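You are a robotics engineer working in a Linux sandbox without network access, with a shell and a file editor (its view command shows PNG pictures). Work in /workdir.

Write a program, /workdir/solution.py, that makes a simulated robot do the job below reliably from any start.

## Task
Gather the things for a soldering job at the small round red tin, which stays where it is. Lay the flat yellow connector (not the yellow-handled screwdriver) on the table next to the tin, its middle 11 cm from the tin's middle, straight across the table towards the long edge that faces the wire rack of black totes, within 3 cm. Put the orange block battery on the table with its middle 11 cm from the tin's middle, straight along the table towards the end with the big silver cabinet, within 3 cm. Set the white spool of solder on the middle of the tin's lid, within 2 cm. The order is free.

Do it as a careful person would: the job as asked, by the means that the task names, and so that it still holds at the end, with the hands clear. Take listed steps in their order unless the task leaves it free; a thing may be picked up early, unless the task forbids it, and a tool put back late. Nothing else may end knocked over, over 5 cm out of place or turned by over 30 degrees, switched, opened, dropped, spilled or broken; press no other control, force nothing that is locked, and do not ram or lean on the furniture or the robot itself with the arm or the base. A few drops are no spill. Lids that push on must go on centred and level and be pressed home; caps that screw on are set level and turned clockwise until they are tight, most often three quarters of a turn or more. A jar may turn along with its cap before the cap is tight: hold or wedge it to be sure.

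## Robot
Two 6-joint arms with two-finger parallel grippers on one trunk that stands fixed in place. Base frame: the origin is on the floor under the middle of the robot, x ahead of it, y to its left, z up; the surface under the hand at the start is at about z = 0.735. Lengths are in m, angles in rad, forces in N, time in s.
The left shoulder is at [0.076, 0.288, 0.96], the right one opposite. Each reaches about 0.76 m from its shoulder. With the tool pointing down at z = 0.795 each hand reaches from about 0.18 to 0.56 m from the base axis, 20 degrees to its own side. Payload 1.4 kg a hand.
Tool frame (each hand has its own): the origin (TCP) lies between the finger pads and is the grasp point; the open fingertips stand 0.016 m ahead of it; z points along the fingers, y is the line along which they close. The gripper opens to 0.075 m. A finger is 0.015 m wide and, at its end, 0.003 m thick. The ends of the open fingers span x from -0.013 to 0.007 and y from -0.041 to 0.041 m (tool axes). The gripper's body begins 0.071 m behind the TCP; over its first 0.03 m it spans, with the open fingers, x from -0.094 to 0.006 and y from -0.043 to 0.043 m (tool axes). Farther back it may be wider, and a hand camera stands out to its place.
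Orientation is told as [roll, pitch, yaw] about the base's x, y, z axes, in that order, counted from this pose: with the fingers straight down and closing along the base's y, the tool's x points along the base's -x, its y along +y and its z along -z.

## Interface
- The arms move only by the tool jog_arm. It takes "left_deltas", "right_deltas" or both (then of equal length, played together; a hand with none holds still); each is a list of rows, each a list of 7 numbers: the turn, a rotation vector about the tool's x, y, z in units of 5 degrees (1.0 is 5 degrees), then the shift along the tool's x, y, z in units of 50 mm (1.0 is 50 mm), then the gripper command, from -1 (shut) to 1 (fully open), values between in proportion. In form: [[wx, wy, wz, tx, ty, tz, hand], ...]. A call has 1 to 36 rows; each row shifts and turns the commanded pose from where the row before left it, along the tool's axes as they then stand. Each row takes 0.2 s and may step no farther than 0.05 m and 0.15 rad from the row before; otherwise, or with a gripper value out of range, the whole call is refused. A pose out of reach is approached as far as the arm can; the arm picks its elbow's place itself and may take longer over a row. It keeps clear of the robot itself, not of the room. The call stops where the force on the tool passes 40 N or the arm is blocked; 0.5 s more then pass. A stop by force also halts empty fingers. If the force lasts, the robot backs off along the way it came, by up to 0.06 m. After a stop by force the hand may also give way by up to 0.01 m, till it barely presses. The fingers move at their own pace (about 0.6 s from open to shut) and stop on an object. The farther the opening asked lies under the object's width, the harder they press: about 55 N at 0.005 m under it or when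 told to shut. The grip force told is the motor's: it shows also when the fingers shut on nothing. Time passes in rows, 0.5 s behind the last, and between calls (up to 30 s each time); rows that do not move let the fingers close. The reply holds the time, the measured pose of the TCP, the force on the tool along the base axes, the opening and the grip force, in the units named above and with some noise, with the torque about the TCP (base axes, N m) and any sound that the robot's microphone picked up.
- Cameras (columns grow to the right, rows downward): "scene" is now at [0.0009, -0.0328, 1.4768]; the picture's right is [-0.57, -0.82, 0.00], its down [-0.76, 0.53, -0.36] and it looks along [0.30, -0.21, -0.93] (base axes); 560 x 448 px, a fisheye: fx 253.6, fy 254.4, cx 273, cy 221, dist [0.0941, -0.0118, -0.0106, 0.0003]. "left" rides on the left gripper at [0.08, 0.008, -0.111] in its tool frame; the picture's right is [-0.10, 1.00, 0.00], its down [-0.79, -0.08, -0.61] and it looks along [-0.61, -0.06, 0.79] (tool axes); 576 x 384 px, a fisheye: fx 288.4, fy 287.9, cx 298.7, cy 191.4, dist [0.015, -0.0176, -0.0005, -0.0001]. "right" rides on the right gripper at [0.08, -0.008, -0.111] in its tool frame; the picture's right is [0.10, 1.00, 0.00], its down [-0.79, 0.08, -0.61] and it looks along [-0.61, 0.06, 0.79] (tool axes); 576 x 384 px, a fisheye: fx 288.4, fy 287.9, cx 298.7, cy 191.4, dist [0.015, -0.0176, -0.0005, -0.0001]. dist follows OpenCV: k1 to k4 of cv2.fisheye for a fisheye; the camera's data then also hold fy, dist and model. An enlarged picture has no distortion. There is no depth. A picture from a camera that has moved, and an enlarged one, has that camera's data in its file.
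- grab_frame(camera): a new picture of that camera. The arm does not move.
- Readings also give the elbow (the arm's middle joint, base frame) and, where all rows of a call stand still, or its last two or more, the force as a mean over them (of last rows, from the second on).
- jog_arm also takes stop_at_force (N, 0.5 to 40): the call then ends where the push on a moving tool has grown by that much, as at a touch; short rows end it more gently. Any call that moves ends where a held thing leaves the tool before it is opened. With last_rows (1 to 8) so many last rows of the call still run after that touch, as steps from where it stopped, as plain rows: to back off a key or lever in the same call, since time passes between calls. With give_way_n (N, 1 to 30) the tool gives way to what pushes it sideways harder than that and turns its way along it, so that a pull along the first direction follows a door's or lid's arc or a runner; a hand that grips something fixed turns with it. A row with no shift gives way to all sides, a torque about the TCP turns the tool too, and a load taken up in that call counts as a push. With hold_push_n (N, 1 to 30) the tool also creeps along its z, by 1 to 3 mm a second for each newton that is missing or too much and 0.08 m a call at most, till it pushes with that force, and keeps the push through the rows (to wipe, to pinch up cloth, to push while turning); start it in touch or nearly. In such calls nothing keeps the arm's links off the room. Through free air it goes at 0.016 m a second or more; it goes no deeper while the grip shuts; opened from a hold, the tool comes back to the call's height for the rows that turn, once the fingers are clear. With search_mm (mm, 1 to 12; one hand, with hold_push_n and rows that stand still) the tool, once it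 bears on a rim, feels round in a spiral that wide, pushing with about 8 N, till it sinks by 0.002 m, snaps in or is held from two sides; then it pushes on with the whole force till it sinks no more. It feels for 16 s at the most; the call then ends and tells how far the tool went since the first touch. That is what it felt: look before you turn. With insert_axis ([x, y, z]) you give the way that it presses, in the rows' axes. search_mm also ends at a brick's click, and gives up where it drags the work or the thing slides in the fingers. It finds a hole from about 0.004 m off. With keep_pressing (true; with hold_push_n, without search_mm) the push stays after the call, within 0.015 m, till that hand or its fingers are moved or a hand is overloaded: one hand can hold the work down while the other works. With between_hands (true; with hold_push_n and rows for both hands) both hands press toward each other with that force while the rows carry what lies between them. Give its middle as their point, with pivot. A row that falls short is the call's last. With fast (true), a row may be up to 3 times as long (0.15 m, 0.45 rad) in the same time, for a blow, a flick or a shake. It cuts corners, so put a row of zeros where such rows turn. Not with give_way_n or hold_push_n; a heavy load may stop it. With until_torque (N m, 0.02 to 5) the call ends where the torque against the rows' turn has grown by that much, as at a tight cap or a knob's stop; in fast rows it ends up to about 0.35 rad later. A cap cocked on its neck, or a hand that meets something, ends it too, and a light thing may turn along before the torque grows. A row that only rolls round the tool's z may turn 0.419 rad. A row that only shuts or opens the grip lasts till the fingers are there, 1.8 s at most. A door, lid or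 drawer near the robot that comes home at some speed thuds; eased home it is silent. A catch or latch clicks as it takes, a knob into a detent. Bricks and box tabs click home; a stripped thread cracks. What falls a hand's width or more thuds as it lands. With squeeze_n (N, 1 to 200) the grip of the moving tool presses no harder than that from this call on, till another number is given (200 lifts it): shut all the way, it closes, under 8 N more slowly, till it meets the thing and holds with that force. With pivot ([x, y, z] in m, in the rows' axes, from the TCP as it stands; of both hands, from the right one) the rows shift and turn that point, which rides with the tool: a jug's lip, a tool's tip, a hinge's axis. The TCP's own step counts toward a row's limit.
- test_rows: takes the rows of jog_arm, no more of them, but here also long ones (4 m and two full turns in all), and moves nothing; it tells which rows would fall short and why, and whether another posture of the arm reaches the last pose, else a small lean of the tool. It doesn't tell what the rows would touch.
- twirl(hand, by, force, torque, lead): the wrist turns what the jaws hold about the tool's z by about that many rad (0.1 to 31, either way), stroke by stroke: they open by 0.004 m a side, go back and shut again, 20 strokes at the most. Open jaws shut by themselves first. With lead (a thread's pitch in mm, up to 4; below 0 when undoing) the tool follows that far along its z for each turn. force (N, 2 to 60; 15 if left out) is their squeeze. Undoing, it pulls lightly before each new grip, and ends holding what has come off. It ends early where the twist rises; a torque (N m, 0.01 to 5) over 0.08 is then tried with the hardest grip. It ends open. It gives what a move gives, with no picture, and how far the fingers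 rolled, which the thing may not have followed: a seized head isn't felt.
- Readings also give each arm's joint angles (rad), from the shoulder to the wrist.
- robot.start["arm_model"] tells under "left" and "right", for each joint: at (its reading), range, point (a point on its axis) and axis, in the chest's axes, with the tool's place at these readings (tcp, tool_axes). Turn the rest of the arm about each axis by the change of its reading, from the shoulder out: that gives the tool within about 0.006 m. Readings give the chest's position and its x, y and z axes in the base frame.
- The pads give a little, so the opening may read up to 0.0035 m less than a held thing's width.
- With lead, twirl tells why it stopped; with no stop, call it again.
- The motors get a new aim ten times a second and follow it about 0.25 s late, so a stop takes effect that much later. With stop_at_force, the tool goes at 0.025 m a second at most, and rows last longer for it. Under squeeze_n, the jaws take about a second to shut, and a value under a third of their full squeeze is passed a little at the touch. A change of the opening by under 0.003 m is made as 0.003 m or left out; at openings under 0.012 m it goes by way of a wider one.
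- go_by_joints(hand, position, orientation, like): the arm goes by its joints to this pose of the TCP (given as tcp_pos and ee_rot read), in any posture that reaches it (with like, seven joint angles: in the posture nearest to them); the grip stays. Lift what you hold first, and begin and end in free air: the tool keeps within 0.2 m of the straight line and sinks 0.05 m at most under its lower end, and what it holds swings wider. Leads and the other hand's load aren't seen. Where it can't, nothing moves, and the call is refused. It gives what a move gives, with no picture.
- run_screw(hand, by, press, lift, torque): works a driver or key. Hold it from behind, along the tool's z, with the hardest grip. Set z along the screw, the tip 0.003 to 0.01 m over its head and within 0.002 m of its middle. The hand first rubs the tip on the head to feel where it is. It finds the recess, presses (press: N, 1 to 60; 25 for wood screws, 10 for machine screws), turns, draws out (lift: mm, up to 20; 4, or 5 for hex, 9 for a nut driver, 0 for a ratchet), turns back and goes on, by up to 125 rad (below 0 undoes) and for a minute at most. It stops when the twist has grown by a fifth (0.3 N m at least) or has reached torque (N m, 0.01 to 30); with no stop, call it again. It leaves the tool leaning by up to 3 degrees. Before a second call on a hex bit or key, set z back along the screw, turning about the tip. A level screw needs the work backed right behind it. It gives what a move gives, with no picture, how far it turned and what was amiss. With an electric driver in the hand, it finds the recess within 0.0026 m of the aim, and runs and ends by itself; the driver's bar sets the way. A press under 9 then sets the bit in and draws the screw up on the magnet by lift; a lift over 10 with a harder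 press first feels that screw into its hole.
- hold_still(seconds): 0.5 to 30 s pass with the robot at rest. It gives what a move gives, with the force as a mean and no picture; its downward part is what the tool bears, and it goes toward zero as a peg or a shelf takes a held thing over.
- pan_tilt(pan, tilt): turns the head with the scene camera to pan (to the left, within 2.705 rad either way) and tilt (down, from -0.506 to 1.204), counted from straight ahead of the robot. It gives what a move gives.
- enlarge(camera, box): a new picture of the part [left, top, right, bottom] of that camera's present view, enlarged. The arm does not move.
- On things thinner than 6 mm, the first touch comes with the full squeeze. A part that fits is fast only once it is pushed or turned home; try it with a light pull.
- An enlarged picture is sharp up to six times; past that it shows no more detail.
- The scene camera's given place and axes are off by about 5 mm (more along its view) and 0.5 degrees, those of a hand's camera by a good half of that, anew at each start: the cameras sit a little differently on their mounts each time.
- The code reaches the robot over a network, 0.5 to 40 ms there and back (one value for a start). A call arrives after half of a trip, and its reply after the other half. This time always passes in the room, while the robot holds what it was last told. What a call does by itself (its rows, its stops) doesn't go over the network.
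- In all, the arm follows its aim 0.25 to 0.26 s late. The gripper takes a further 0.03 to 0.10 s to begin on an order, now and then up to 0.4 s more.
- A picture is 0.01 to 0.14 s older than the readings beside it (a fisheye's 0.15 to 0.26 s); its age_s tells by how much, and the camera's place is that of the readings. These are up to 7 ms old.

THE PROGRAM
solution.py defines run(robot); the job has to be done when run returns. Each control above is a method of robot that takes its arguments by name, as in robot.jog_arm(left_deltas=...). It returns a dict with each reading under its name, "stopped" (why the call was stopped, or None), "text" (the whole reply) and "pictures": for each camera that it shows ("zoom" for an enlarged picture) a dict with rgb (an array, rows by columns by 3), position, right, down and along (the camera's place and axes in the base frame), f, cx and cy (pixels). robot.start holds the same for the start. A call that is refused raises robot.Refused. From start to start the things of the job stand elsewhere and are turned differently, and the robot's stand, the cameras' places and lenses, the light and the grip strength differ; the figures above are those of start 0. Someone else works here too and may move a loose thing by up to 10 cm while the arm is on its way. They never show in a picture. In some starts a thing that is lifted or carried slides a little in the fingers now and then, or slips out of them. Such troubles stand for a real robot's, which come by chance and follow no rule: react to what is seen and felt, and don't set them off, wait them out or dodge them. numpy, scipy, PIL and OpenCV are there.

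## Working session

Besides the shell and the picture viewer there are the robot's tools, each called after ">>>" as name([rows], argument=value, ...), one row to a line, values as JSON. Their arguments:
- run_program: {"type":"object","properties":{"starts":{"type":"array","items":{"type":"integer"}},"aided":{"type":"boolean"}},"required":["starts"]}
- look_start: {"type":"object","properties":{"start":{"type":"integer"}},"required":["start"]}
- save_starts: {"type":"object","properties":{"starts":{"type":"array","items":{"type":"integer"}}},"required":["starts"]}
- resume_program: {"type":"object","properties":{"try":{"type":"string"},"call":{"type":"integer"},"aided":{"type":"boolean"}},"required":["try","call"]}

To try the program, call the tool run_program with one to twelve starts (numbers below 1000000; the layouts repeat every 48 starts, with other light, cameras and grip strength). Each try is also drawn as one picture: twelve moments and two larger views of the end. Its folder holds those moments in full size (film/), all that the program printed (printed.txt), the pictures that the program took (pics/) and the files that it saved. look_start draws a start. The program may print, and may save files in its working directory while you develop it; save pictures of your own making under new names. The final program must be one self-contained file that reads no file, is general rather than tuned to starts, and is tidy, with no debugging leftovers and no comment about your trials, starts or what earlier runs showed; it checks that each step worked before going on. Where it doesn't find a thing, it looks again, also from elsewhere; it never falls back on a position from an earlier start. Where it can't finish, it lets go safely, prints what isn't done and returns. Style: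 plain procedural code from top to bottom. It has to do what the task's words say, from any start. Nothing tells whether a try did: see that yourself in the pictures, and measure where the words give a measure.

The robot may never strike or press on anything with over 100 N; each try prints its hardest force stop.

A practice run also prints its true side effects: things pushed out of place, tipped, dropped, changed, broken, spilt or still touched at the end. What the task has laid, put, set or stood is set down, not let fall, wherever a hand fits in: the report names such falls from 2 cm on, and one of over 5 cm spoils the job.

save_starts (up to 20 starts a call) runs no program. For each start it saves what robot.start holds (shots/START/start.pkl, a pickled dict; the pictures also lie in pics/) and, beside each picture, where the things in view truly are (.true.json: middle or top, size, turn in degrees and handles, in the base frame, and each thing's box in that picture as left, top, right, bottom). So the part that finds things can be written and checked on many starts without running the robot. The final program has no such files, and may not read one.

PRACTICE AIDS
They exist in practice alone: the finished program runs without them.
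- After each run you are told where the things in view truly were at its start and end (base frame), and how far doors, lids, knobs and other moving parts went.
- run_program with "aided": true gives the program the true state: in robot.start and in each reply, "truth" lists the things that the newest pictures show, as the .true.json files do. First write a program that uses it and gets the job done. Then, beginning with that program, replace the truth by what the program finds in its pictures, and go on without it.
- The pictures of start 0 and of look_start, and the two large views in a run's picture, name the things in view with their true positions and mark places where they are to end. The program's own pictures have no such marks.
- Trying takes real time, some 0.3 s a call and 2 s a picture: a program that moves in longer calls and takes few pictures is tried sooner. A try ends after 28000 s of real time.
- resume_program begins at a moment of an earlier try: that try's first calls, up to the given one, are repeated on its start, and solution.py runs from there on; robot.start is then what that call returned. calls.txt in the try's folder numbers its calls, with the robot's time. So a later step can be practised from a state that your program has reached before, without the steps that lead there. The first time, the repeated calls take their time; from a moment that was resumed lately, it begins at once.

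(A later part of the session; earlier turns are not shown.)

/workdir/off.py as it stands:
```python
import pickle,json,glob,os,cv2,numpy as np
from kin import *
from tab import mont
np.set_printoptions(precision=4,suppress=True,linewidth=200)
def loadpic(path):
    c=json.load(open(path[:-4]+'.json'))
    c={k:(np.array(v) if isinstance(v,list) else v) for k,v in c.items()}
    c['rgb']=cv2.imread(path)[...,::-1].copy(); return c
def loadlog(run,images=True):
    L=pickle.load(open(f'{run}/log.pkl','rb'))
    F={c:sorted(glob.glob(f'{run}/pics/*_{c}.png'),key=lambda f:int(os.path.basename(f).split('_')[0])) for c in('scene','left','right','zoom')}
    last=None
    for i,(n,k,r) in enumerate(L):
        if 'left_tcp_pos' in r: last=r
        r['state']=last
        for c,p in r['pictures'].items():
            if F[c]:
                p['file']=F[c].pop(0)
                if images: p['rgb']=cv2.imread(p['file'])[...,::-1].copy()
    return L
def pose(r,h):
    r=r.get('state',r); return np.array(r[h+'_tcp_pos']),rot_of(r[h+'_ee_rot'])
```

```bash
cd /workdir && cat src/a_head.py src/c_motion.py
```

```text
"""Gather a connector, a battery and a spool of solder at the red tin.

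The head camera finds the things, the table's edge, the rack and the height of
the clutter. Each thing is then moved by the grip that keeps the most room
round the hand; the hand's camera corrects the arm's readings on the way, and
the head camera checks the result. Lengths are in m and angles in rad.
"""
from contextlib import suppress
from itertools import product
from types import SimpleNamespace

import cv2
import numpy as np
from scipy import ndimage, signal
from scipy.spatial.transform import Rotation

TABLE = 0.735
BESIDE_TIN = 0.11
UP = np.array([0.0, 0.0, 1.0])
DEGREE = np.pi / 180


# ---------------------------------------------------------------- geometry

def turned(axis, angle):
    """Rotation matrices about a base axis, for one angle or an array of them."""
    angle = np.asarray(angle, float)
    vectors = angle.reshape(-1, 1) * np.eye(3)["xyz".index(axis)]
    return Rotation.from_rotvec(vectors).as_matrix().reshape(angle.shape + (3, 3))


def matrix(vector):
    return Rotation.from_rotvec(vector).as_matrix()


def vector(rotation):
    return Rotation.from_matrix(rotation).as_rotvec()


def level(angle):
    """Level unit vectors at these bearings."""
    return np.stack([np.cos(angle), np.sin(angle), 0 * np.asarray(angle)], -1)


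def bearing_of(way):
    return np.arctan2(way[..., 1], way[..., 0])


def length(way):
    return np.linalg.norm(way, axis=-1)


def apart(a, b):
    """Level distance between points."""
    return length((a - b)[..., :2])


def carried(pose, points):
    """Points given in the frame of a pose, or of several, in the base frame."""
    position, axes = pose
    return position[..., None, :] + points @ np.swapaxes(axes, -1, -2)


def corners(size):
    return np.array(list(product((-0.5, 0.5), repeat=3))) * np.asarray(size)


def ring(radius, height):
    return radius * level(np.arange(32) * np.pi / 16) + height * UP


def block(size, rounding, height=0.0):
    """Points on a box with rounded edges."""
    ways = np.array(list(product((0, 1), repeat=3))[1:], float)
    ways /= np.linalg.norm(ways, axis=1, keepdims=True)
    eighth = np.array(size) / 2 - rounding + rounding * ways
    return (corners(2)[:, None] * eighth).reshape(-1, 3) + height * UP


def picked(pose, index):
    return pose[0][index], pose[1][index]


def box_distance(points, middle, axes, size):
    beyond = np.abs((points - middle) @ axes) - np.asarray(size) / 2
    return length(np.maximum(beyond, 0)) + np.minimum(beyond.max(-1), 0)


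# -------------------------------------------------------------- the things

SIZE = {"spool": np.array([0.058, 0.058, 0.031]),
        "tin": np.array([0.054, 0.054, 0.059]),
        "battery": np.array([0.026, 0.017, 0.048]),
        "connector": np.array([0.074, 0.026, 0.022])}
ROUND = ("tin", "spool")

# Convex parts whose rims bound the colour of each thing in a picture.
PARTS = {"tin": [np.r_[ring(0.025, -0.0295), ring(0.025, 0.02)],
                 np.r_[ring(0.0267, 0.018), ring(0.0267, 0.0285), ring(0.026, 0.0295)]],
         "spool": [np.r_[ring(0.029, 0.0155), ring(0.029, 0.0135)],
                   np.r_[ring(0.029, -0.0155), ring(0.029, -0.0135)],
                   ring(0.009, 0.0155)],
         "battery": [block((0.0254, 0.0167, 0.0455), 0.0016, -0.00125),
                     block((0.0254, 0.0167, 0.002), 0.001, 0.0205)],
         "connector": [block(SIZE["connector"], 0.0045)]}

# The ways each thing can rest; the first is the proper one.
RESTS = {"tin": [np.eye(3)],
         "spool": [np.eye(3), turned("y", np.pi / 2)],
         "battery": [np.eye(3), turned("y", np.pi / 2), turned("y", np.pi / 2) @ turned("z", np.pi / 2)],
         "connector": [np.eye(3)]}


def new_thing(kind, middle, axes):
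    return SimpleNamespace(kind=kind, middle=np.array(middle, float), axes=axes)


def extent(thing, way):
    """The thing's size along a direction."""
    own = np.abs(np.einsum("...i,...ij->...j", way, thing.axes))
    if thing.kind in ROUND:
        return SIZE[thing.kind][0] * length(own[..., :2]) + SIZE[thing.kind][2] * own[..., 2]
    return own @ SIZE[thing.kind]


def upright(thing):
    return abs(thing.axes[2, 2]) > 0.9


def surface(thing):
    return np.concatenate(PARTS[thing.kind]) @ thing.axes.T + thing.middle


def thing_distance(points, thing):
    if thing.kind not in ROUND:
        return box_distance(points, thing.middle, thing.axes, SIZE[thing.kind])
    own = (points - thing.middle) @ thing.axes
    flat = np.stack([np.hypot(own[..., 0], own[..., 1]), 0 * own[..., 1], own[..., 2]], -1)
    return box_distance(flat, 0, np.eye(3), SIZE[thing.kind])


# ------------------------------------------------------------------ the arms

SIDE = {"left": 1.0, "right": -1.0}
SHOULDER = {hand: np.array([0.06, 0.3 * side, 0.96]) for hand, side in SIDE.items()}
SHOULDER_OFFSET, UPPER_ARM, WRIST_LINK = 0.02, 0.264, 0.074
FOREARM, FOREARM_BEND = np.hypot(0.245, 0.06), np.arctan2(0.06, 0.245)
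WRIST_TO_TCP = np.array([0.044, 0.0, 0.1663])
FINGERS_DOWN = np.diag([-1.0, 1.0, -1.0])
PARKED = np.array([0.0, -0.05, 0.0, 1.3, 0.0, np.pi / 2, 0.0])
INWARD, SWING_AHEAD = 0.4, 0.29
LOWEST = np.array([-2.583, -1.536, -np.inf, 0.035, -1.536, 0.035, -2.059])
HIGHEST = np.array([3.019, 2.059, np.inf, 3.054, 1.536, 3.107, 2.059])
WIDEST = 0.075

# The plate that carries the arms, and the shoulders on it: middle and size.
PLATE = (np.array([0.045, 0.0, 0.825]), np.array([0.24, 0.866, 0.07]))
BODY = [PLATE] + [(place - 0.025 * UP, np.array([0.1, 0.1, 0.14])) for place in SHOULDER.values()]
PLATE_FRONT = PLATE[0][0] + PLATE[1][0] / 2


def joints_for(hand, position, axes):
    """Joint angles for TCP poses, and how much reach each leaves to spare."""
    side = SIDE[hand]
    across, along = axes[..., 0], axes[..., 2]
    wrist = position - axes @ WRIST_TO_TCP - SHOULDER[hand]
    bearing = bearing_of(wrist)
    outward = level(bearing)
    pitch = np.arctan2(-along[..., 2], (along * outward).sum(-1))
    swing = np.arcsin(np.clip((along * np.cross(UP, outward)).sum(-1), -1, 1))
    out = np.hypot(wrist[..., 0], wrist[..., 1]) - SHOULDER_OFFSET - WRIST_LINK * np.cos(pitch)
    up = wrist[..., 2] + WRIST_LINK * np.sin(pitch)
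    span = np.hypot(out, up)
    elbow = np.arccos(np.clip((span ** 2 - UPPER_ARM ** 2 - FOREARM ** 2) / (2 * UPPER_ARM * FOREARM), -1, 1))
    lean = np.arctan2(out, up) - np.arctan2(FOREARM * np.sin(elbow), UPPER_ARM + FOREARM * np.cos(elbow))
    unrolled = -np.sin(pitch)[..., None] * outward - np.cos(pitch)[..., None] * UP
    roll = np.arctan2((np.cross(unrolled, across) * along).sum(-1), (unrolled * across).sum(-1))
    wrist_pitch = pitch - lean - elbow - FOREARM_BEND + np.pi / 2
    joints = np.stack([-side * bearing, lean, 0 * lean, elbow + FOREARM_BEND,
                       wrist_pitch, np.pi / 2 + side * swing, -side * roll], -1)
    return joints, UPPER_ARM + FOREARM - span


def pose_for(hand, joints):
    """TCP poses for joint angles, and points along the arm from the shoulder to the wrist."""
    side = SIDE[hand]
    outward = level(-side * joints[..., 0])

    def dipped(angle):
        return np.cos(angle)[..., None] * outward - np.sin(angle)[..., None] * UP

    forearm_pitch = joints[..., 1] + joints[..., 3] - np.pi / 2
    pitch = forearm_pitch + joints[..., 4]
    shoulder = SHOULDER[hand] + SHOULDER_OFFSET * outward
    elbow = shoulder + UPPER_ARM * dipped(joints[..., 1] - np.pi / 2)
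    forearm_end = elbow + FOREARM * dipped(forearm_pitch - FOREARM_BEND)
    wrist = forearm_end + WRIST_LINK * dipped(pitch)
    swing, roll = side * (joints[..., 5:6] - np.pi / 2), -side * joints[..., 6:7]
    along = np.cos(swing) * dipped(pitch) + np.sin(swing) * np.cross(UP, outward)
    unrolled = dipped(pitch + np.pi / 2)
    across = np.cos(roll) * unrolled + np.sin(roll) * np.cross(along, unrolled)
    axes = np.stack([across, np.cross(along, across), along], -1)
    links = [shoulder + part * (elbow - shoulder) for part in (0.4, 0.7, 1.0)]
    links += [elbow + part * (forearm_end - elbow) for part in (0.25, 0.5, 0.75, 1.0)]
    links += [wrist, wrist - 0.05 * unrolled]
    return wrist + axes @ WRIST_TO_TCP, axes, np.stack(links, -2)


def tool_axes(heading, tilt, bank=0.0):
    """Fingers tilted from straight down toward a heading, their closing line banked."""
    return turned("z", heading) @ turned("x", bank) @ turned("y", -np.asarray(tilt)) @ FINGERS_DOWN


def within_reach(hand, position, axes, reserve=0.0):
    """The poses, drawn in toward the shoulder where the elbow would have to straighten."""
    for _ in range(4):
        joints, spare = joints_for(hand, position, axes)
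        position = position + np.minimum(spare - 0.002 - reserve, 0)[..., None] * level(-SIDE[hand] * joints[..., 0])
    return position, axes


def risen(hand, position, axes, rise):
    """The poses raised. Near the plate they also move ahead, and they keep the elbow from snapping through."""
    clear = position[..., :1] - PLATE_FRONT
    ahead = np.minimum(0.065 - clear, rise - (clear - 0.01).clip(0, 0.025)).clip(0)
    return within_reach(hand, position + rise * UP + ahead * level(0.0), axes, reserve=0.12 * np.squeeze(rise))


def in_range(joints):
    return np.clip(joints, LOWEST + 0.03, HIGHEST - 0.03)


def joint_path(hand, *stations):
    """TCP poses along straight lines between sets of joint angles, closer together where each line ends."""
    stations, legs = in_range(stations), []
    for start, end in zip(stations, stations[1:]):
        parts = np.sin(np.linspace(0, np.pi / 2, int(np.abs(end - start).max() / 0.045) + 2)[1:, None])
        legs.append(start + parts * (end - start))
    return pose_for(hand, np.concatenate(legs))[:2]


def straight_path(hand, start, end, pace):
    """TCP poses on the straight way to an end, spaced by the pace, and closer where a joint has far to turn."""
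    twist = vector(start[1].T @ end[1])
    parts = np.linspace(0, 1, 201)[:, None]
    way = start[0] + parts * (end[0] - start[0]), start[1] @ matrix(parts * twist)
    turning = np.abs(np.diff(joints_for(hand, *way)[0], axis=0)).max(1)
    effort = np.maximum(max(length(end[0] - start[0]), length(twist) / 3, 1e-6) / 200, turning / 5).cumsum()
    marks = np.linspace(0, effort[-1], int(effort[-1] / pace) + 2)[1:]
    return picked(way, 1 + np.searchsorted(effort, marks).clip(0, 199))


def finger_points(opening, side):
    """Points on one finger, in the tool frame. It is a wedge, with a slanted back."""
    # At the tip and at the root: z, the x of the back, and the thickness.
    tip, root = np.array([(0.016, -0.007, 0.003), (-0.066, -0.094, 0.031)])
    sections = tip + np.linspace(0, 1, 11)[:, None] ** 1.2 * (root - tip)
    shut = np.array([[x, side * y, z] for z, back, thick in sections
                     for x in (0.005, back / 2, back) for y in (0.0, thick)])
    return shut + np.multiply.outer(opening, [0, side / 2, 0])[..., None, :]


def both_fingers(opening):
    return np.concatenate([finger_points(opening, side) for side in (1, -1)], -2)


def hand_points(hand):
    """Points on the gripper's body and on its camera, in the tool frame."""
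    lens = np.array([0.08, 0.008 * SIDE[hand], -0.111])
    look = turned("y", -0.657)
    cube = np.array(list(product((-0.012, 0, 0.012), (-0.013, 0, 0.013), (-0.027, -0.003)))) @ look.T + lens
    stalk = [[x, lens[1] * x / lens[0] + y, -0.114] for x in (0.015, 0.035, 0.055, 0.07) for y in (-0.005, 0.005)]
    rack = list(product([0.007], np.linspace(-0.04, 0.04, 9), [-0.058]))
    rail = list(product(np.linspace(-0.094, 0.006, 6), np.linspace(-0.045, 0.045, 5), [-0.071]))
    behind = list(product((-0.094, -0.044, 0.006), (-0.045, 0, 0.045), [-0.1]))
    return np.r_[cube, stalk, rack, rail, behind]


# ------------------------------------------------------------ moving the arms
#
# A pose is a position and a matrix of axes. "Read" poses are what the robot
# tells; "true" poses include the error that the hand's camera has shown.

class Setback(Exception):
    """A step did not work out."""


def new_cell(robot):
    """Everything that is known about the robot and the table."""
    cell = SimpleNamespace(robot=robot, readings=robot.start, things={}, clutter=None, home_pan=0.0,
                           toward_rack=None, failed=[],
                           opening={hand: WIDEST for hand in SIDE},
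                           error={hand: (np.zeros(3), np.eye(3)) for hand in SIDE})
    cell.command = {hand: read_pose(cell, hand) for hand in SIDE}
    return cell


def read_pose(cell, hand, readings=None):
    readings = readings or cell.readings
    turn = Rotation.from_euler("xyz", readings[hand + "_ee_rot"]).as_matrix()
    return np.array(readings[hand + "_tcp_pos"], float), turn @ FINGERS_DOWN


def true_pose(cell, hand):
    return as_true(cell, hand, read_pose(cell, hand))


def as_read(cell, hand, pose):
    shift, turn = cell.error[hand]
    return pose[0] - shift, turn.T @ pose[1]


def joints_at(cell, hand, pose):
    return joints_for(hand, *as_read(cell, hand, pose))[0]


def as_true(cell, hand, pose):
    shift, turn = cell.error[hand]
    return pose[0] + shift, turn @ pose[1]


def raised(cell, hand, pose, rise):
    return as_true(cell, hand, risen(hand, *as_read(cell, hand, pose), rise))


def backed(cell, hand, pose, back):
    """True poses drawn back along the fingers; the farther, the more they are upright and the elbow is bent."""
    axes = matrix(np.cross(UP, pose[1][..., 2]) * back / 0.3) @ pose[1]
    read = as_read(cell, hand, (pose[0] - back * axes[..., 2], axes))
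    return as_true(cell, hand, within_reach(hand, *read, reserve=0.1 * back))


def grip_width(cell, hand):
    return cell.readings[hand + "_grip_width"]


def go_to(cell, hand, pose):
    """Go by the joints to a read pose. This also settles where the command stands."""
    orientation = Rotation.from_matrix(pose[1] @ FINGERS_DOWN).as_euler("xyz")
    cell.command[hand] = pose
    with suppress(cell.robot.Refused):
        cell.readings = cell.robot.go_by_joints(hand=hand, position=pose[0].tolist(), orientation=orientation.tolist(),
                                                like=joints_for(hand, *pose)[0].tolist())


def jog(cell, hand, poses, pace, settling=0):
    """Lead the command through read poses, by the pace a row at most, and check that the hand follows."""
    position, axes = cell.command[hand]
    rows, stopped, grip = [], None, 2 * cell.opening[hand] / WIDEST - 1
    for pose in poses:
        for goal, goal_axes in zip(*straight_path(hand, (position, axes), pose, pace)):
            turn, shift = vector(axes.T @ goal_axes), (goal - position) @ axes
            rows.append(np.r_[turn / (5 * DEGREE), shift / 0.05, grip].tolist())
            position, axes = goal, goal_axes
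    rows += [[0, 0, 0, 0, 0, 0, grip]] * settling
    while rows and not stopped:
        cell.readings = cell.robot.jog_arm(**{hand + "_deltas": rows[:36]})
        rows, stopped = rows[36:], cell.readings["stopped"]
    cell.command[hand] = position, axes
    behind = length(position - read_pose(cell, hand)[0])
    if stopped or behind > 0.035:
        say('STOP', hand, stopped, cell.readings[hand + "_force"], (position - read_pose(cell, hand)[0]) * 1000)  #dev
        go_to(cell, hand, read_pose(cell, hand))
        # Friction alone can make a stretched arm count as blocked just short of its aim.
        if behind > 0.025 or "blocked" not in stopped:
            raise Setback(stopped or f"the {hand} hand did not follow")


def set_opening(cell, hand, opening):
    cell.opening[hand] = float(np.clip(opening, 0, WIDEST))
    jog(cell, hand, [cell.command[hand]], 0.01)


def travel(cell, hand, stations, pace=0.045):
    """Move through free air by way of these sets of joint angles."""
    jog(cell, hand, zip(*joint_path(hand, joints_for(hand, *cell.command[hand])[0], *stations)), pace)


def way_in(cell, hand, pose):
    """Joint angles from the parked arm to a pose: first round, then down."""
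    joints = joints_at(cell, hand, pose)
    return [np.r_[joints[0], PARKED[1:]], joints]


def miss_of(cell, hand, goal):
    position, axes = true_pose(cell, hand)
    return length(goal[0] - position) + 0.06 * length(vector(goal[1] @ axes.T))


def ease(cell, hand, goal, within):
    """Go gently to a true pose, then move each joint's command on by what friction leaves of its way.

    The corrections are small, as large ones set the arm swinging, and they never press the hand down hard.
    """
    for attempt in range(11):
        say('   ease', (true_pose(cell, hand)[0] - goal[0]) * 1000, vector(true_pose(cell, hand)[1] @ goal[1].T) / DEGREE, 'lead', (cell.command[hand][0] - read_pose(cell, hand)[0]) * 1000, cell.readings[hand + "_force"], truths(), level=2)  #dev
        miss = miss_of(cell, hand, goal)
        if miss < within + 0.0005 * attempt:
            return
        part, lower = (min(0.007 / miss, 1), 0.014) if attempt else (1, 0.005)
        way = joints_at(cell, hand, goal) - joints_for(hand, *read_pose(cell, hand))[0]
        position, axes, _ = pose_for(hand, joints_for(hand, *cell.command[hand])[0] + part * way)
        position[2] = max(position[2], as_read(cell, hand, goal)[0][2] - lower)
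        jog(cell, hand, [within_reach(hand, position, axes, reserve=-0.0005)], 0.005, settling=3)
    raise Setback(f"the {hand} hand did not get to its place")


def lift(cell, hand, rise, pace=0.012):
    """Raise the hand. It tilts where a joint comes to the end of its range."""
    rises = np.linspace(0, rise, int(rise / 0.025) + 2)[1:, None]
    joints = joints_for(hand, *risen(hand, *cell.command[hand], rises))[0]
    jog(cell, hand, zip(*pose_for(hand, in_range(joints))[:2]), pace)


def sink(cell, hand, depth):
    """Go down in short steps till the hand stops following. Tells whether it did within this depth.

    The joints are soft, so a touch shows far sooner in the hand's place than in the force.
    Friction alone can hold the hand for a step or two.
    """
    heights = []
    for _ in range(int(depth / 0.002)):
        position, axes = cell.command[hand]
        jog(cell, hand, [within_reach(hand, position - 0.002 * UP, axes)], 0.004)
        heights.append(read_pose(cell, hand)[0][2])
        say('   down', true_pose(cell, hand)[0] * 1000, 'lead', (cell.command[hand][0] - read_pose(cell, hand)[0]) * 1000, cell.readings[hand + "_force"], level=2)  #dev
        under_way = heights[0] - heights[-1] > 0.005 or heights[-1] - position[2] > 0.01
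        if under_way and len(heights) > 5 and heights[-6] - heights[-1] < 0.003:
            jog(cell, hand, [(position + 0.005 * UP, axes)], 0.004)
            return True
    return False


def swing_in(cell, hand):
    """Swing the hand level toward the robot's middle and hardly ahead, as tall things may stand round it."""
    position, axes = cell.command[hand]
    offset = position - SHOULDER[hand]
    angle = -SIDE[hand] * max(SIDE[hand] * bearing_of(offset) + INWARD, 0)
    way = SHOULDER[hand] + turned("z", np.linspace(0, angle, 16)) @ offset
    way[:, 0] = np.minimum(way[:, 0], max(position[0], SWING_AHEAD))
    with suppress(Setback):
        jog(cell, hand, [(place, axes) for place in way], 0.02)


def park(cell, hand):
    """Take the arm up and to its side, out of the head camera's way. Where it is held up, it backs off first."""
    for _ in range(4):
        with suppress(Setback):
            lift(cell, hand, max(1.12 - cell.command[hand][0][2], 0), 0.04)
            travel(cell, hand, [np.r_[joints_for(hand, *cell.command[hand])[0][0], PARKED[1:]], PARKED])
            break
        with suppress(Setback):
            position, axes = cell.command[hand]
            jog(cell, hand, [within_reach(hand, position - 0.03 * axes[:, 2], axes)], 0.01)
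    go_to(cell, hand, pose_for(hand, PARKED)[:2])
    cell.error[hand] = np.zeros(3), np.eye(3)
```

```bash
cd /workdir && ls; ls runs 2>/dev/null | tail -5; cat nt.sh nt2.sh t32.py t61.py ed.py
```

```text
build.py
cal1.py
camerr.py
col.py
dev.py
e1.py
e2.py
e3.py
ed.py
explib.py
farplan.py
grid.py
hv.py
kin.py
lg.py
nt.sh
nt2.sh
off.py
pics
plate_pts.pkl
raw.py
rep.py
res.py
runs
sg.py
shots
solution.py
src
src_before_far
src_before_plate2
src_before_search
src_before_swing
st1.py
start0
starts.pkl
sv.py
t1.py
t10.py
t11.py
t12.py
t13.py
t14.py
t15.py
t16.py
t17.py
t18.py
t19.py
t2.py
t20.py
t21.py
t22.py
t23.py
t24.py
t3.py
t30.py
t31.py
t32.py
t4.py
t40.py
t41.py
t42.py
t43.py
t44.py
t45.py
t5.py
t50.py
t51.py
t52.py
t53.py
t54.py
t55.py
t56.py
t57.py
t6.py
t60.py
t61.py
t62.py
t63.py
t64.py
t65.py
t66.py
t67.py
t68.py
t69.py
t7.py
t70.py
t71.py
t72.py
t8.py
t9.py
tab.py
unused.py
vis0.py
x_data.py
x_drag.py
x_drag2.py
x_look.py
x_open.py
x_plate.py
x_resume.py
x_sing.py
x_sink.py
x_survey.py
065_start331
065_start332
065_start334
065_start335
065_start342
#!/bin/bash
# brief notes of a run
grep -v "   ease\|   down\|park lead\|warp\|  error\|  off \|saw tin 0 \|find scene.* \(1.0\|0.9[0-9]*\)$\|  hold " runs/$1/notes.txt | cut -c1-200
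#!/bin/bash
# the connector's part of a run
awk '/plan connector/{on=1} /plan battery|plan spool/{on=0} on' runs/$1/notes.txt | grep -v "   down\|warp\|  off \|  hold \|saw tin\|both\|find scene" | cut -c1-${2:-165}
from rep import *
import sys,pickle,os
G['show']=G['show_heights']=lambda *a:None
def load(run):
    if os.path.exists(f'runs/{run}/cell.pkl'):
        return SimpleNamespace(**pickle.load(open(f'runs/{run}/cell.pkl','rb')))
    v,keep=pickle.load(open(f'runs/{run}/pair.pkl','rb')); cell=SimpleNamespace(**v); top,other,feet=keep['top'],keep['other'],keep['feet']
    heights=G['clutter_heights'](cell,feet,top,other)
    solid = (np.arange(0, TALLEST + 0.05, VOXEL) < heights[..., None] + VOXEL / 2) & (heights[..., None] > 0)
    cell.clutter = SimpleNamespace(corner=feet[0, 0], tops=(feet + heights[..., None] * UP)[heights > 0], distance=ndimage.distance_transform_edt(~solid, VOXEL).astype(np.float32))
    pickle.dump(vars(cell),open(f'runs/{run}/cell.pkl','wb'))
    return cell
if __name__=='__main__':
  for run in sys.argv[1:]:
    cell=load(run)
    for err in ([0,0,0],[-.012,0,0],[-.008,0,-.008],[.008,0,0]):
        cell.error={h:(np.array(err,float),np.eye(3)) for h in SIDE}
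        t=time.time(); best_plan(cell,cell.things['connector'],spot_for(cell,'connector'),SIDE); print(run[-3:],err,G['NOTES'][-1][19:160].split('->')[0],'%.0fs'%(time.time()-t))
from off import *
import sys
L=loadlog('runs/'+sys.argv[1])
ims=[]
for i in map(int,sys.argv[2].split(',')):
    n,k,r=L[i]
    for c,p in r['pictures'].items():
        if 'rgb' in p:
            im=p['rgb']; s=480/im.shape[0]; im=cv2.resize(im,None,fx=s,fy=s); im=np.ascontiguousarray(im); cv2.putText(im,f'{i} {n} {c}',(5,20),0,.6,(255,255,0),2); ims.append(im)
W=1900; rows=[[]]
for im in ims:
    if sum(i.shape[1] for i in rows[-1])+im.shape[1]>W: rows.append([])
    rows[-1].append(im)
o=np.zeros((480*len(rows),W,3),np.uint8)
for j,row in enumerate(rows):
    x=0
    for im in row: o[j*480:j*480+im.shape[0],x:x+im.shape[1]]=im[:480]; x+=im.shape[1]
cv2.imwrite('pics/a.jpg',o[...,::-1])
def sub(f,a,b,n=1):
    f='/workdir/src/'+f
    s=open(f).read(); assert s.count(a)>=1,(f,a); open(f,'w').write(s.replace(a,b) if n==0 else s.replace(a,b,n))
def between(f,a,b,new):
    f='/workdir/src/'+f
    s=open(f).read(); i=s.index(a); j=s.index(b,i) if b else len(s); open(f,'w').write(s[:i]+new+s[j:])
```

```bash
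cd /workdir && cat src/b_vision.py
```

```text
# ------------------------------------------------------------------ pictures

def to_pixels(camera, points):
    offset = np.asarray(points, float) - camera["position"]
    x, y, z = offset @ camera["right"], offset @ camera["down"], offset @ camera["along"]
    if camera.get("model") == "fisheye":
        radius = np.hypot(x, y) + 1e-12
        angle = np.minimum(np.arctan2(radius, z), 1.5)
        scale = angle * np.polyval([*camera["dist"][::-1], 1], angle ** 2) / radius
    else:
        scale = 1 / np.maximum(z, 1e-3)
    return np.stack([camera["cx"] + camera["f"] * x * scale,
                     camera["cy"] + camera.get("fy", camera["f"]) * y * scale], -1)


def to_rays(camera, pixels):
    pixels = np.asarray(pixels, float)
    x = (pixels[..., 0] - camera["cx"]) / camera["f"]
    y = (pixels[..., 1] - camera["cy"]) / camera.get("fy", camera["f"])
    z = np.ones_like(x)
    if camera.get("model") == "fisheye":
        radius = angle = np.hypot(x, y) + 1e-12
        for _ in range(10):
            angle = radius / np.polyval([*camera["dist"][::-1], 1], angle ** 2)
        x, y, z = x * np.sin(angle) / radius, y * np.sin(angle) / radius, np.cos(angle)
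    rays = np.stack([x, y, z], -1) @ np.array([camera["right"], camera["down"], camera["along"]])
    return rays / np.linalg.norm(rays, axis=-1, keepdims=True)


def at_height(eye, rays, height):
    """Where rays from the eye come down to a height."""
    return eye + rays * (height - eye[2]) / np.minimum(rays[..., 2:], -1e-3)


def in_view(camera, points, border=2):
    pixels = to_pixels(camera, points)
    ahead = (points - camera["position"]) @ camera["along"]
    inside = (pixels >= border) & (pixels < np.array(camera["rgb"].shape[1::-1]) - border - 1)
    return inside.all(-1) & (ahead > 0.5 * length(points - camera["position"]))


def pixel_rays(camera):
    return to_rays(camera, np.stack(np.indices(camera["rgb"].shape[:2])[::-1], -1))


def moved_camera(camera, shift, turn, pivot):
    """The camera turned about a pivot and shifted."""
    axes = {name: turn @ camera[name] for name in ("right", "down", "along")}
    return {**camera, **axes, "position": pivot + shift + turn @ (camera["position"] - pivot)}


def top_view(views, middle, bearing, pixel, count):
    """What a camera in the place of these views would show of the table, looking straight down.

    Later views cover earlier ones. The picture's right lies along the bearing.
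    """
    eye, right, down = views[0]["position"], level(bearing), level(bearing - np.pi / 2)
    top = {"position": eye, "right": right, "down": down, "along": -UP, "f": (eye[2] - TABLE) / pixel,
           "cx": count / 2 - (middle - eye) @ right / pixel, "cy": count / 2 - (middle - eye) @ down / pixel,
           "rgb": np.zeros((count, count, 3), np.uint8), "seen": np.zeros((count, count), bool)}
    top["spots"] = at_height(eye, pixel_rays(top), TABLE)
    for view in views:
        inside = in_view(view, top["spots"])
        pixels = to_pixels(view, top["spots"]).astype(np.float32)
        top["rgb"][inside] = cv2.remap(view["rgb"], pixels, None, cv2.INTER_CUBIC)[inside]
        top["seen"] |= inside
    return top


def grown(mask, pixels):
    """The mask grown by so many pixels, or shrunk if they are negative."""
    if pixels < 0:
        return ~grown(~mask, -pixels)
    return cv2.distanceTransform((~mask).astype(np.uint8), cv2.DIST_L2, 5) <= pixels


def share(mask, region):
    """The part of a region that a mask covers."""
    return (mask & region).sum() / max(region.sum(), 1)


def silhouette(camera, parts):
    """Mask of the pixels of an undistorted picture that these convex parts cover."""
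    mask = np.zeros(camera["rgb"].shape[:2], np.uint8)
    for points in parts:
        ahead = points[(points - camera["position"]) @ camera["along"] > 0.01]
        if len(ahead) > 2:
            cv2.fillConvexPoly(mask, cv2.convexHull(to_pixels(camera, ahead).round().astype(np.int32)), 1)
    return mask > 0


def shape_of(thing):
    return [part @ thing.axes.T + thing.middle for part in PARTS[thing.kind]]


def hue_strength_value(rgb):
    hsv = cv2.cvtColor(cv2.GaussianBlur(rgb.astype(np.float32) / 255, (0, 0), 0.7), cv2.COLOR_RGB2HSV)
    return (hsv[..., 0] + 180) % 360 - 180, hsv[..., 1], hsv[..., 2]


def colour_masks(rgb, kind):
    """Masks of the thing's colour. Glare and shade call for several levels."""
    hue, strength, value = hue_strength_value(rgb)
    if kind == "tin":
        red = (hue > -16) & (hue < 6.5) & (strength > 0.38) & (value > 0.1)
        return [red, red | (hue > -16) & (hue < 9) & (strength > 0.15) & (value > 0.7)]
    if kind == "battery":
        return [(hue >= 6.5) & (hue < 26) & (strength > 0.48) & (value > 0.1)]
    if kind == "connector":
        yellow = (hue > 43) & (hue < 75) & (strength > 0.38)
        lit = yellow & (value > 0.25)
        return [lit, lit | (hue > 52) & (hue < 75) & (strength > 0.1) & (value > 0.75), yellow & (value > 0.1)]
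    grey = strength < 0.22
    white = np.percentile(value * grey, 99.5)
    return [grey & (value > part * white) for part in (0.9, 0.8, 0.7, 0.6, 0.5)]


def with_black_cap(rgb, orange, hidden):
    """Masks of the battery as a whole; from straight above, its cap is all that shows."""
    value = hue_strength_value(rgb)[2]
    darks = [(value < part * np.median(value[~hidden])) & ~hidden for part in (0.4, 0.6) if not hidden.all()]
    return [ndimage.binary_fill_holes(grown(grown(orange | dark, 2), -2)) for dark in darks]


def snapped(camera, mask):
    """The mask grown or shrunk a little, so that it just covers the edge that the picture shows there."""
    if mask.all() or not mask.any():
        return mask
    reach = int(0.03 * camera["f"])
    beyond = (ndimage.distance_transform_edt(~mask) - ndimage.distance_transform_edt(mask)).round()
    steepness = ndimage.gaussian_gradient_magnitude(np.log(camera["rgb"].mean(-1) + 10), 2)
    shifts = np.unique(beyond[np.abs(beyond) < reach])
    return beyond < shifts[np.argmax(ndimage.median(steepness, beyond, shifts))] + 4


def patches(mask, least):
    """The connected patches of a mask that have at least so many pixels, as masks."""
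    count, labels, stats, _ = cv2.connectedComponentsWithStats(mask.astype(np.uint8))
    return [labels == i for i in range(1, count) if stats[i, cv2.CC_STAT_AREA] >= least]


def middle_pixel(patch):
    return np.argwhere(patch).mean(0)[::-1]


def rim_pixels(rgb, patch, holes, hidden):
    """Points on the edge round a patch, without those where a shadow or something else cuts it off."""
    rims = cv2.findContours(patch.astype(np.uint8), cv2.RETR_LIST if holes else cv2.RETR_EXTERNAL,
                            cv2.CHAIN_APPROX_NONE)[0]
    pixels = np.concatenate(rims)[:, 0]
    inner = ((pixels > 3) & (pixels < np.array(patch.shape[::-1]) - 4)).all(1)
    pixels = pixels[inner & ~grown(hidden, 2)[pixels[:, 1], pixels[:, 0]]]
    pixels = pixels[::max(1, len(pixels) // 100)]
    soft = cv2.GaussianBlur(patch.astype(np.float32), (0, 0), 1.5)
    inward = np.stack([cv2.Sobel(soft, -1, 1, 0), cv2.Sobel(soft, -1, 0, 1)], -1)[pixels[:, 1], pixels[:, 0]]
    inward /= np.linalg.norm(inward, axis=1, keepdims=True) + 1e-9
    steps = np.linspace(-3, 3, 13)
    crossing = pixels[:, None] + steps[:, None] * inward[:, None]
    colours = np.array([ndimage.map_coordinates(plane, crossing.T[::-1], float, order=1)
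                        for plane in rgb.transpose(2, 0, 1)])
    change = (np.diff(colours, axis=1) ** 2).sum(0) ** 2 + 1e-9
    pixels = pixels + ((steps[1:] - 0.25) @ change / change.sum(0))[:, None] * inward
    contrast = length((colours[:, -1] - colours[:, 0]).T)
    return pixels[contrast > 8]


def outlines(camera, kind, near, within, hidden):
    """Patches of the thing's colour and of about its size near a place, with their rims as rays."""
    distance = np.linalg.norm(near - camera["position"])
    pixel = distance * ((near - camera["position"]) @ camera["along"] / distance) ** 1.5 / camera["f"]
    size = np.sort(SIZE[kind])
    found, masks = [], [("colour", mask) for mask in colour_masks(camera["rgb"], kind)]
    if kind == "battery":
        masks += [("whole", mask) for mask in with_black_cap(camera["rgb"], masks[0][1], hidden)]
    for shows, mask in masks:
        mask = cv2.morphologyEx(mask.astype(np.uint8), cv2.MORPH_OPEN, np.ones((3, 3), np.uint8))
        for patch in patches(mask, 0.2 * size[0] * size[1] / pixel ** 2):
            close = length(camera["position"] + distance * to_rays(camera, middle_pixel(patch)) - near) < within
            new = all((patch ^ other.patch).sum() > 0.02 * patch.sum() for other in found)
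            if close and new and patch.sum() * pixel ** 2 < 3 * size[1] * size[2]:
                rim = to_rays(camera, rim_pixels(camera["rgb"], patch, kind == "spool", hidden))
                found.append(SimpleNamespace(camera=camera, patch=patch, shows=shows, hidden=hidden, rim=rim))
    return [outline for outline in found if len(outline.rim) > 20]


def edge_outlines(camera, thing, hidden):
    """The sharp edges round where a thing should be, as one outline; they last where a shadow spoils its colour."""
    near = grown(silhouette(camera, shape_of(thing)), 0.08 * camera["f"])
    edges = (cv2.Canny(cv2.GaussianBlur(camera["rgb"], (0, 0), 1.5), 8, 24, L2gradient=True) > 0) & near & ~hidden
    rim = to_rays(camera, np.argwhere(edges)[::6, ::-1])
    return [SimpleNamespace(camera=camera, patch=edges, shows="edges", hidden=hidden, rim=rim)] * (len(rim) > 20)


# --------------------------------------------------- fitting shapes to rims

def rim_gaps(eye, rim, thing):
    """For each outline that the thing shows, how far outside of it each ray passes."""
    ahead = thing.middle - eye
    distance = np.linalg.norm(ahead)
    across = np.cross(ahead, [0.31, 0.83, 0.46])
    view = np.stack([across, np.cross(ahead, across), ahead], 1)
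    view /= np.linalg.norm(view, axis=0)
    seen = rim @ view
    seen = distance * seen[:, :2] / seen[:, 2:]
    gaps = []
    for part in PARTS[thing.kind]:
        points = (part @ thing.axes.T + ahead) @ view
        points = distance * points[:, :2] / np.maximum(points[:, 2:], 1e-3)
        hull = points[cv2.convexHull((1000 * points).astype(np.float32), returnPoints=False)[:, 0]]
        normals = (np.roll(hull, -1, 0) - hull)[:, ::-1] * [1, -1]
        normals /= np.linalg.norm(normals, axis=1, keepdims=True) + 1e-12
        gaps.append((seen @ normals.T - (hull * normals).sum(1)).max(1))
    if thing.kind in ROUND:
        joint, facing = np.minimum(*gaps[:2]), gaps[int(ahead @ thing.axes[:, 2] > 0)]
        gaps = [joint] if thing.kind == "tin" else [joint, facing, gaps[2]]
    return np.array(gaps)


def best_fit(gaps_for, spread, start=None, scales=(0.008, 0.003, 0.001, 0.0005)):
    """The values, expected within their spread of zero, that lay the outlines on the rims.

    gaps_for(values) gives a list of rim_gaps. Rays that fit no outline count less and less.
    """
    spread = np.array(spread, float)
    values = np.zeros(len(spread)) if start is None else np.array(start, float)
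    for scale in np.repeat(scales, 4):
        parts = [np.abs(gaps).argmin(0) for gaps in gaps_for(values)]

        def misses(trial):
            return np.concatenate([gaps[part, np.arange(len(part))] for gaps, part in zip(gaps_for(trial), parts)])

        miss = misses(values)
        slopes = np.array([misses(values + step) - miss for step in 1e-4 * np.eye(len(values))]) / 1e-4
        weighted = slopes * 0.3 * scale ** 2 / (scale ** 2 + 0.5 * miss ** 2) ** 2
        values = values - np.linalg.solve(weighted @ slopes.T + np.diag(spread ** -2),
                                          weighted @ miss + values / spread ** 2)
    return values


def expected_patch(outline, thing):
    """The mask that a thing would give in the place of an outline's patch."""
    camera, parts = outline.camera, shape_of(thing)
    expected = whole = silhouette(camera, parts[:2])
    above = (camera["position"] - thing.middle) @ thing.axes[:, 2]
    if thing.kind == "spool":
        expected = silhouette(camera, [parts[int(above < 0)]]) & ~silhouette(camera, parts[2:])
    elif thing.kind == "battery" and outline.shows == "colour" and above > SIZE["battery"][2] / 2:
        expected = whole & ~silhouette(camera, parts[1:])
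    if outline.shows == "edges":
        return (whole & ~grown(whole, -1)) | (expected & ~grown(expected, -1))
    return expected


def match(outline, thing, strictness=2.0):
    """From 0 to 1: how well a thing explains an outline. The strictness tells how much a missing part counts."""
    covered = share(grown(outline.patch, 3), expected_patch(outline, thing) & ~outline.hidden)
    if outline.shows == "edges":
        return 0.85 * covered ** 2
    fitting = (np.abs(rim_gaps(outline.camera["position"], outline.rim, thing)).min(0) < 0.0012).mean()
    inside = share(grown(silhouette(outline.camera, shape_of(thing)), 2), outline.patch)
    return fitting * inside * covered ** strictness


def likeliest_ray(outline, thing):
    """The ray to the thing's middle if it is moved across the picture to where it best overlaps the patch."""
    weights = np.where(grown(outline.patch, 2), 1, np.where(outline.hidden, 0, -0.5))[::3, ::3]
    overlap = signal.correlate(weights, 1.0 * expected_patch(outline, thing)[::3, ::3], method="fft")
    shift = np.array(np.unravel_index(overlap.argmax(), overlap.shape)) - weights.shape + 1
    return to_rays(outline.camera, to_pixels(outline.camera, thing.middle) + 3 * shift[::-1])


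def shifted(thing, values):
    """The thing slid along the table by two values and turned by the third."""
    return new_thing(thing.kind, thing.middle + [values[0], values[1], 0], turned("z", values[2]) @ thing.axes)


def resting_fit(outline, kind, ground):
    """The thing at rest on a level ground that best explains an outline, and how well it does."""
    eye = outline.camera["position"]
    best = (0.0, None)
    for rest in RESTS[kind]:
        thing = new_thing(kind, np.zeros(3), rest)
        height = ground + extent(thing, UP) / 2
        thing.middle = at_height(eye, to_rays(outline.camera, middle_pixel(outline.patch)), height)
        count = 1 if kind in ROUND and upright(thing) else 4 if upright(thing) else 8
        for angle in np.arange(count) * np.pi / 4:
            first = shifted(thing, [0, 0, angle])
            first.middle = at_height(eye, likeliest_ray(outline, first), height)
            values = best_fit(lambda trial: [rim_gaps(eye, outline.rim, shifted(first, trial))], [0.03, 0.03, 1],
                              scales=(0.004, 0.002, 0.001, 0.0005))
            fitted = shifted(first, values)
            score = match(outline, fitted) - (0 if upright(thing) else 0.12)
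            if score > best[0]:
                best = (score, fitted)
        if best[0] > 0.85:
            break
    return best
```

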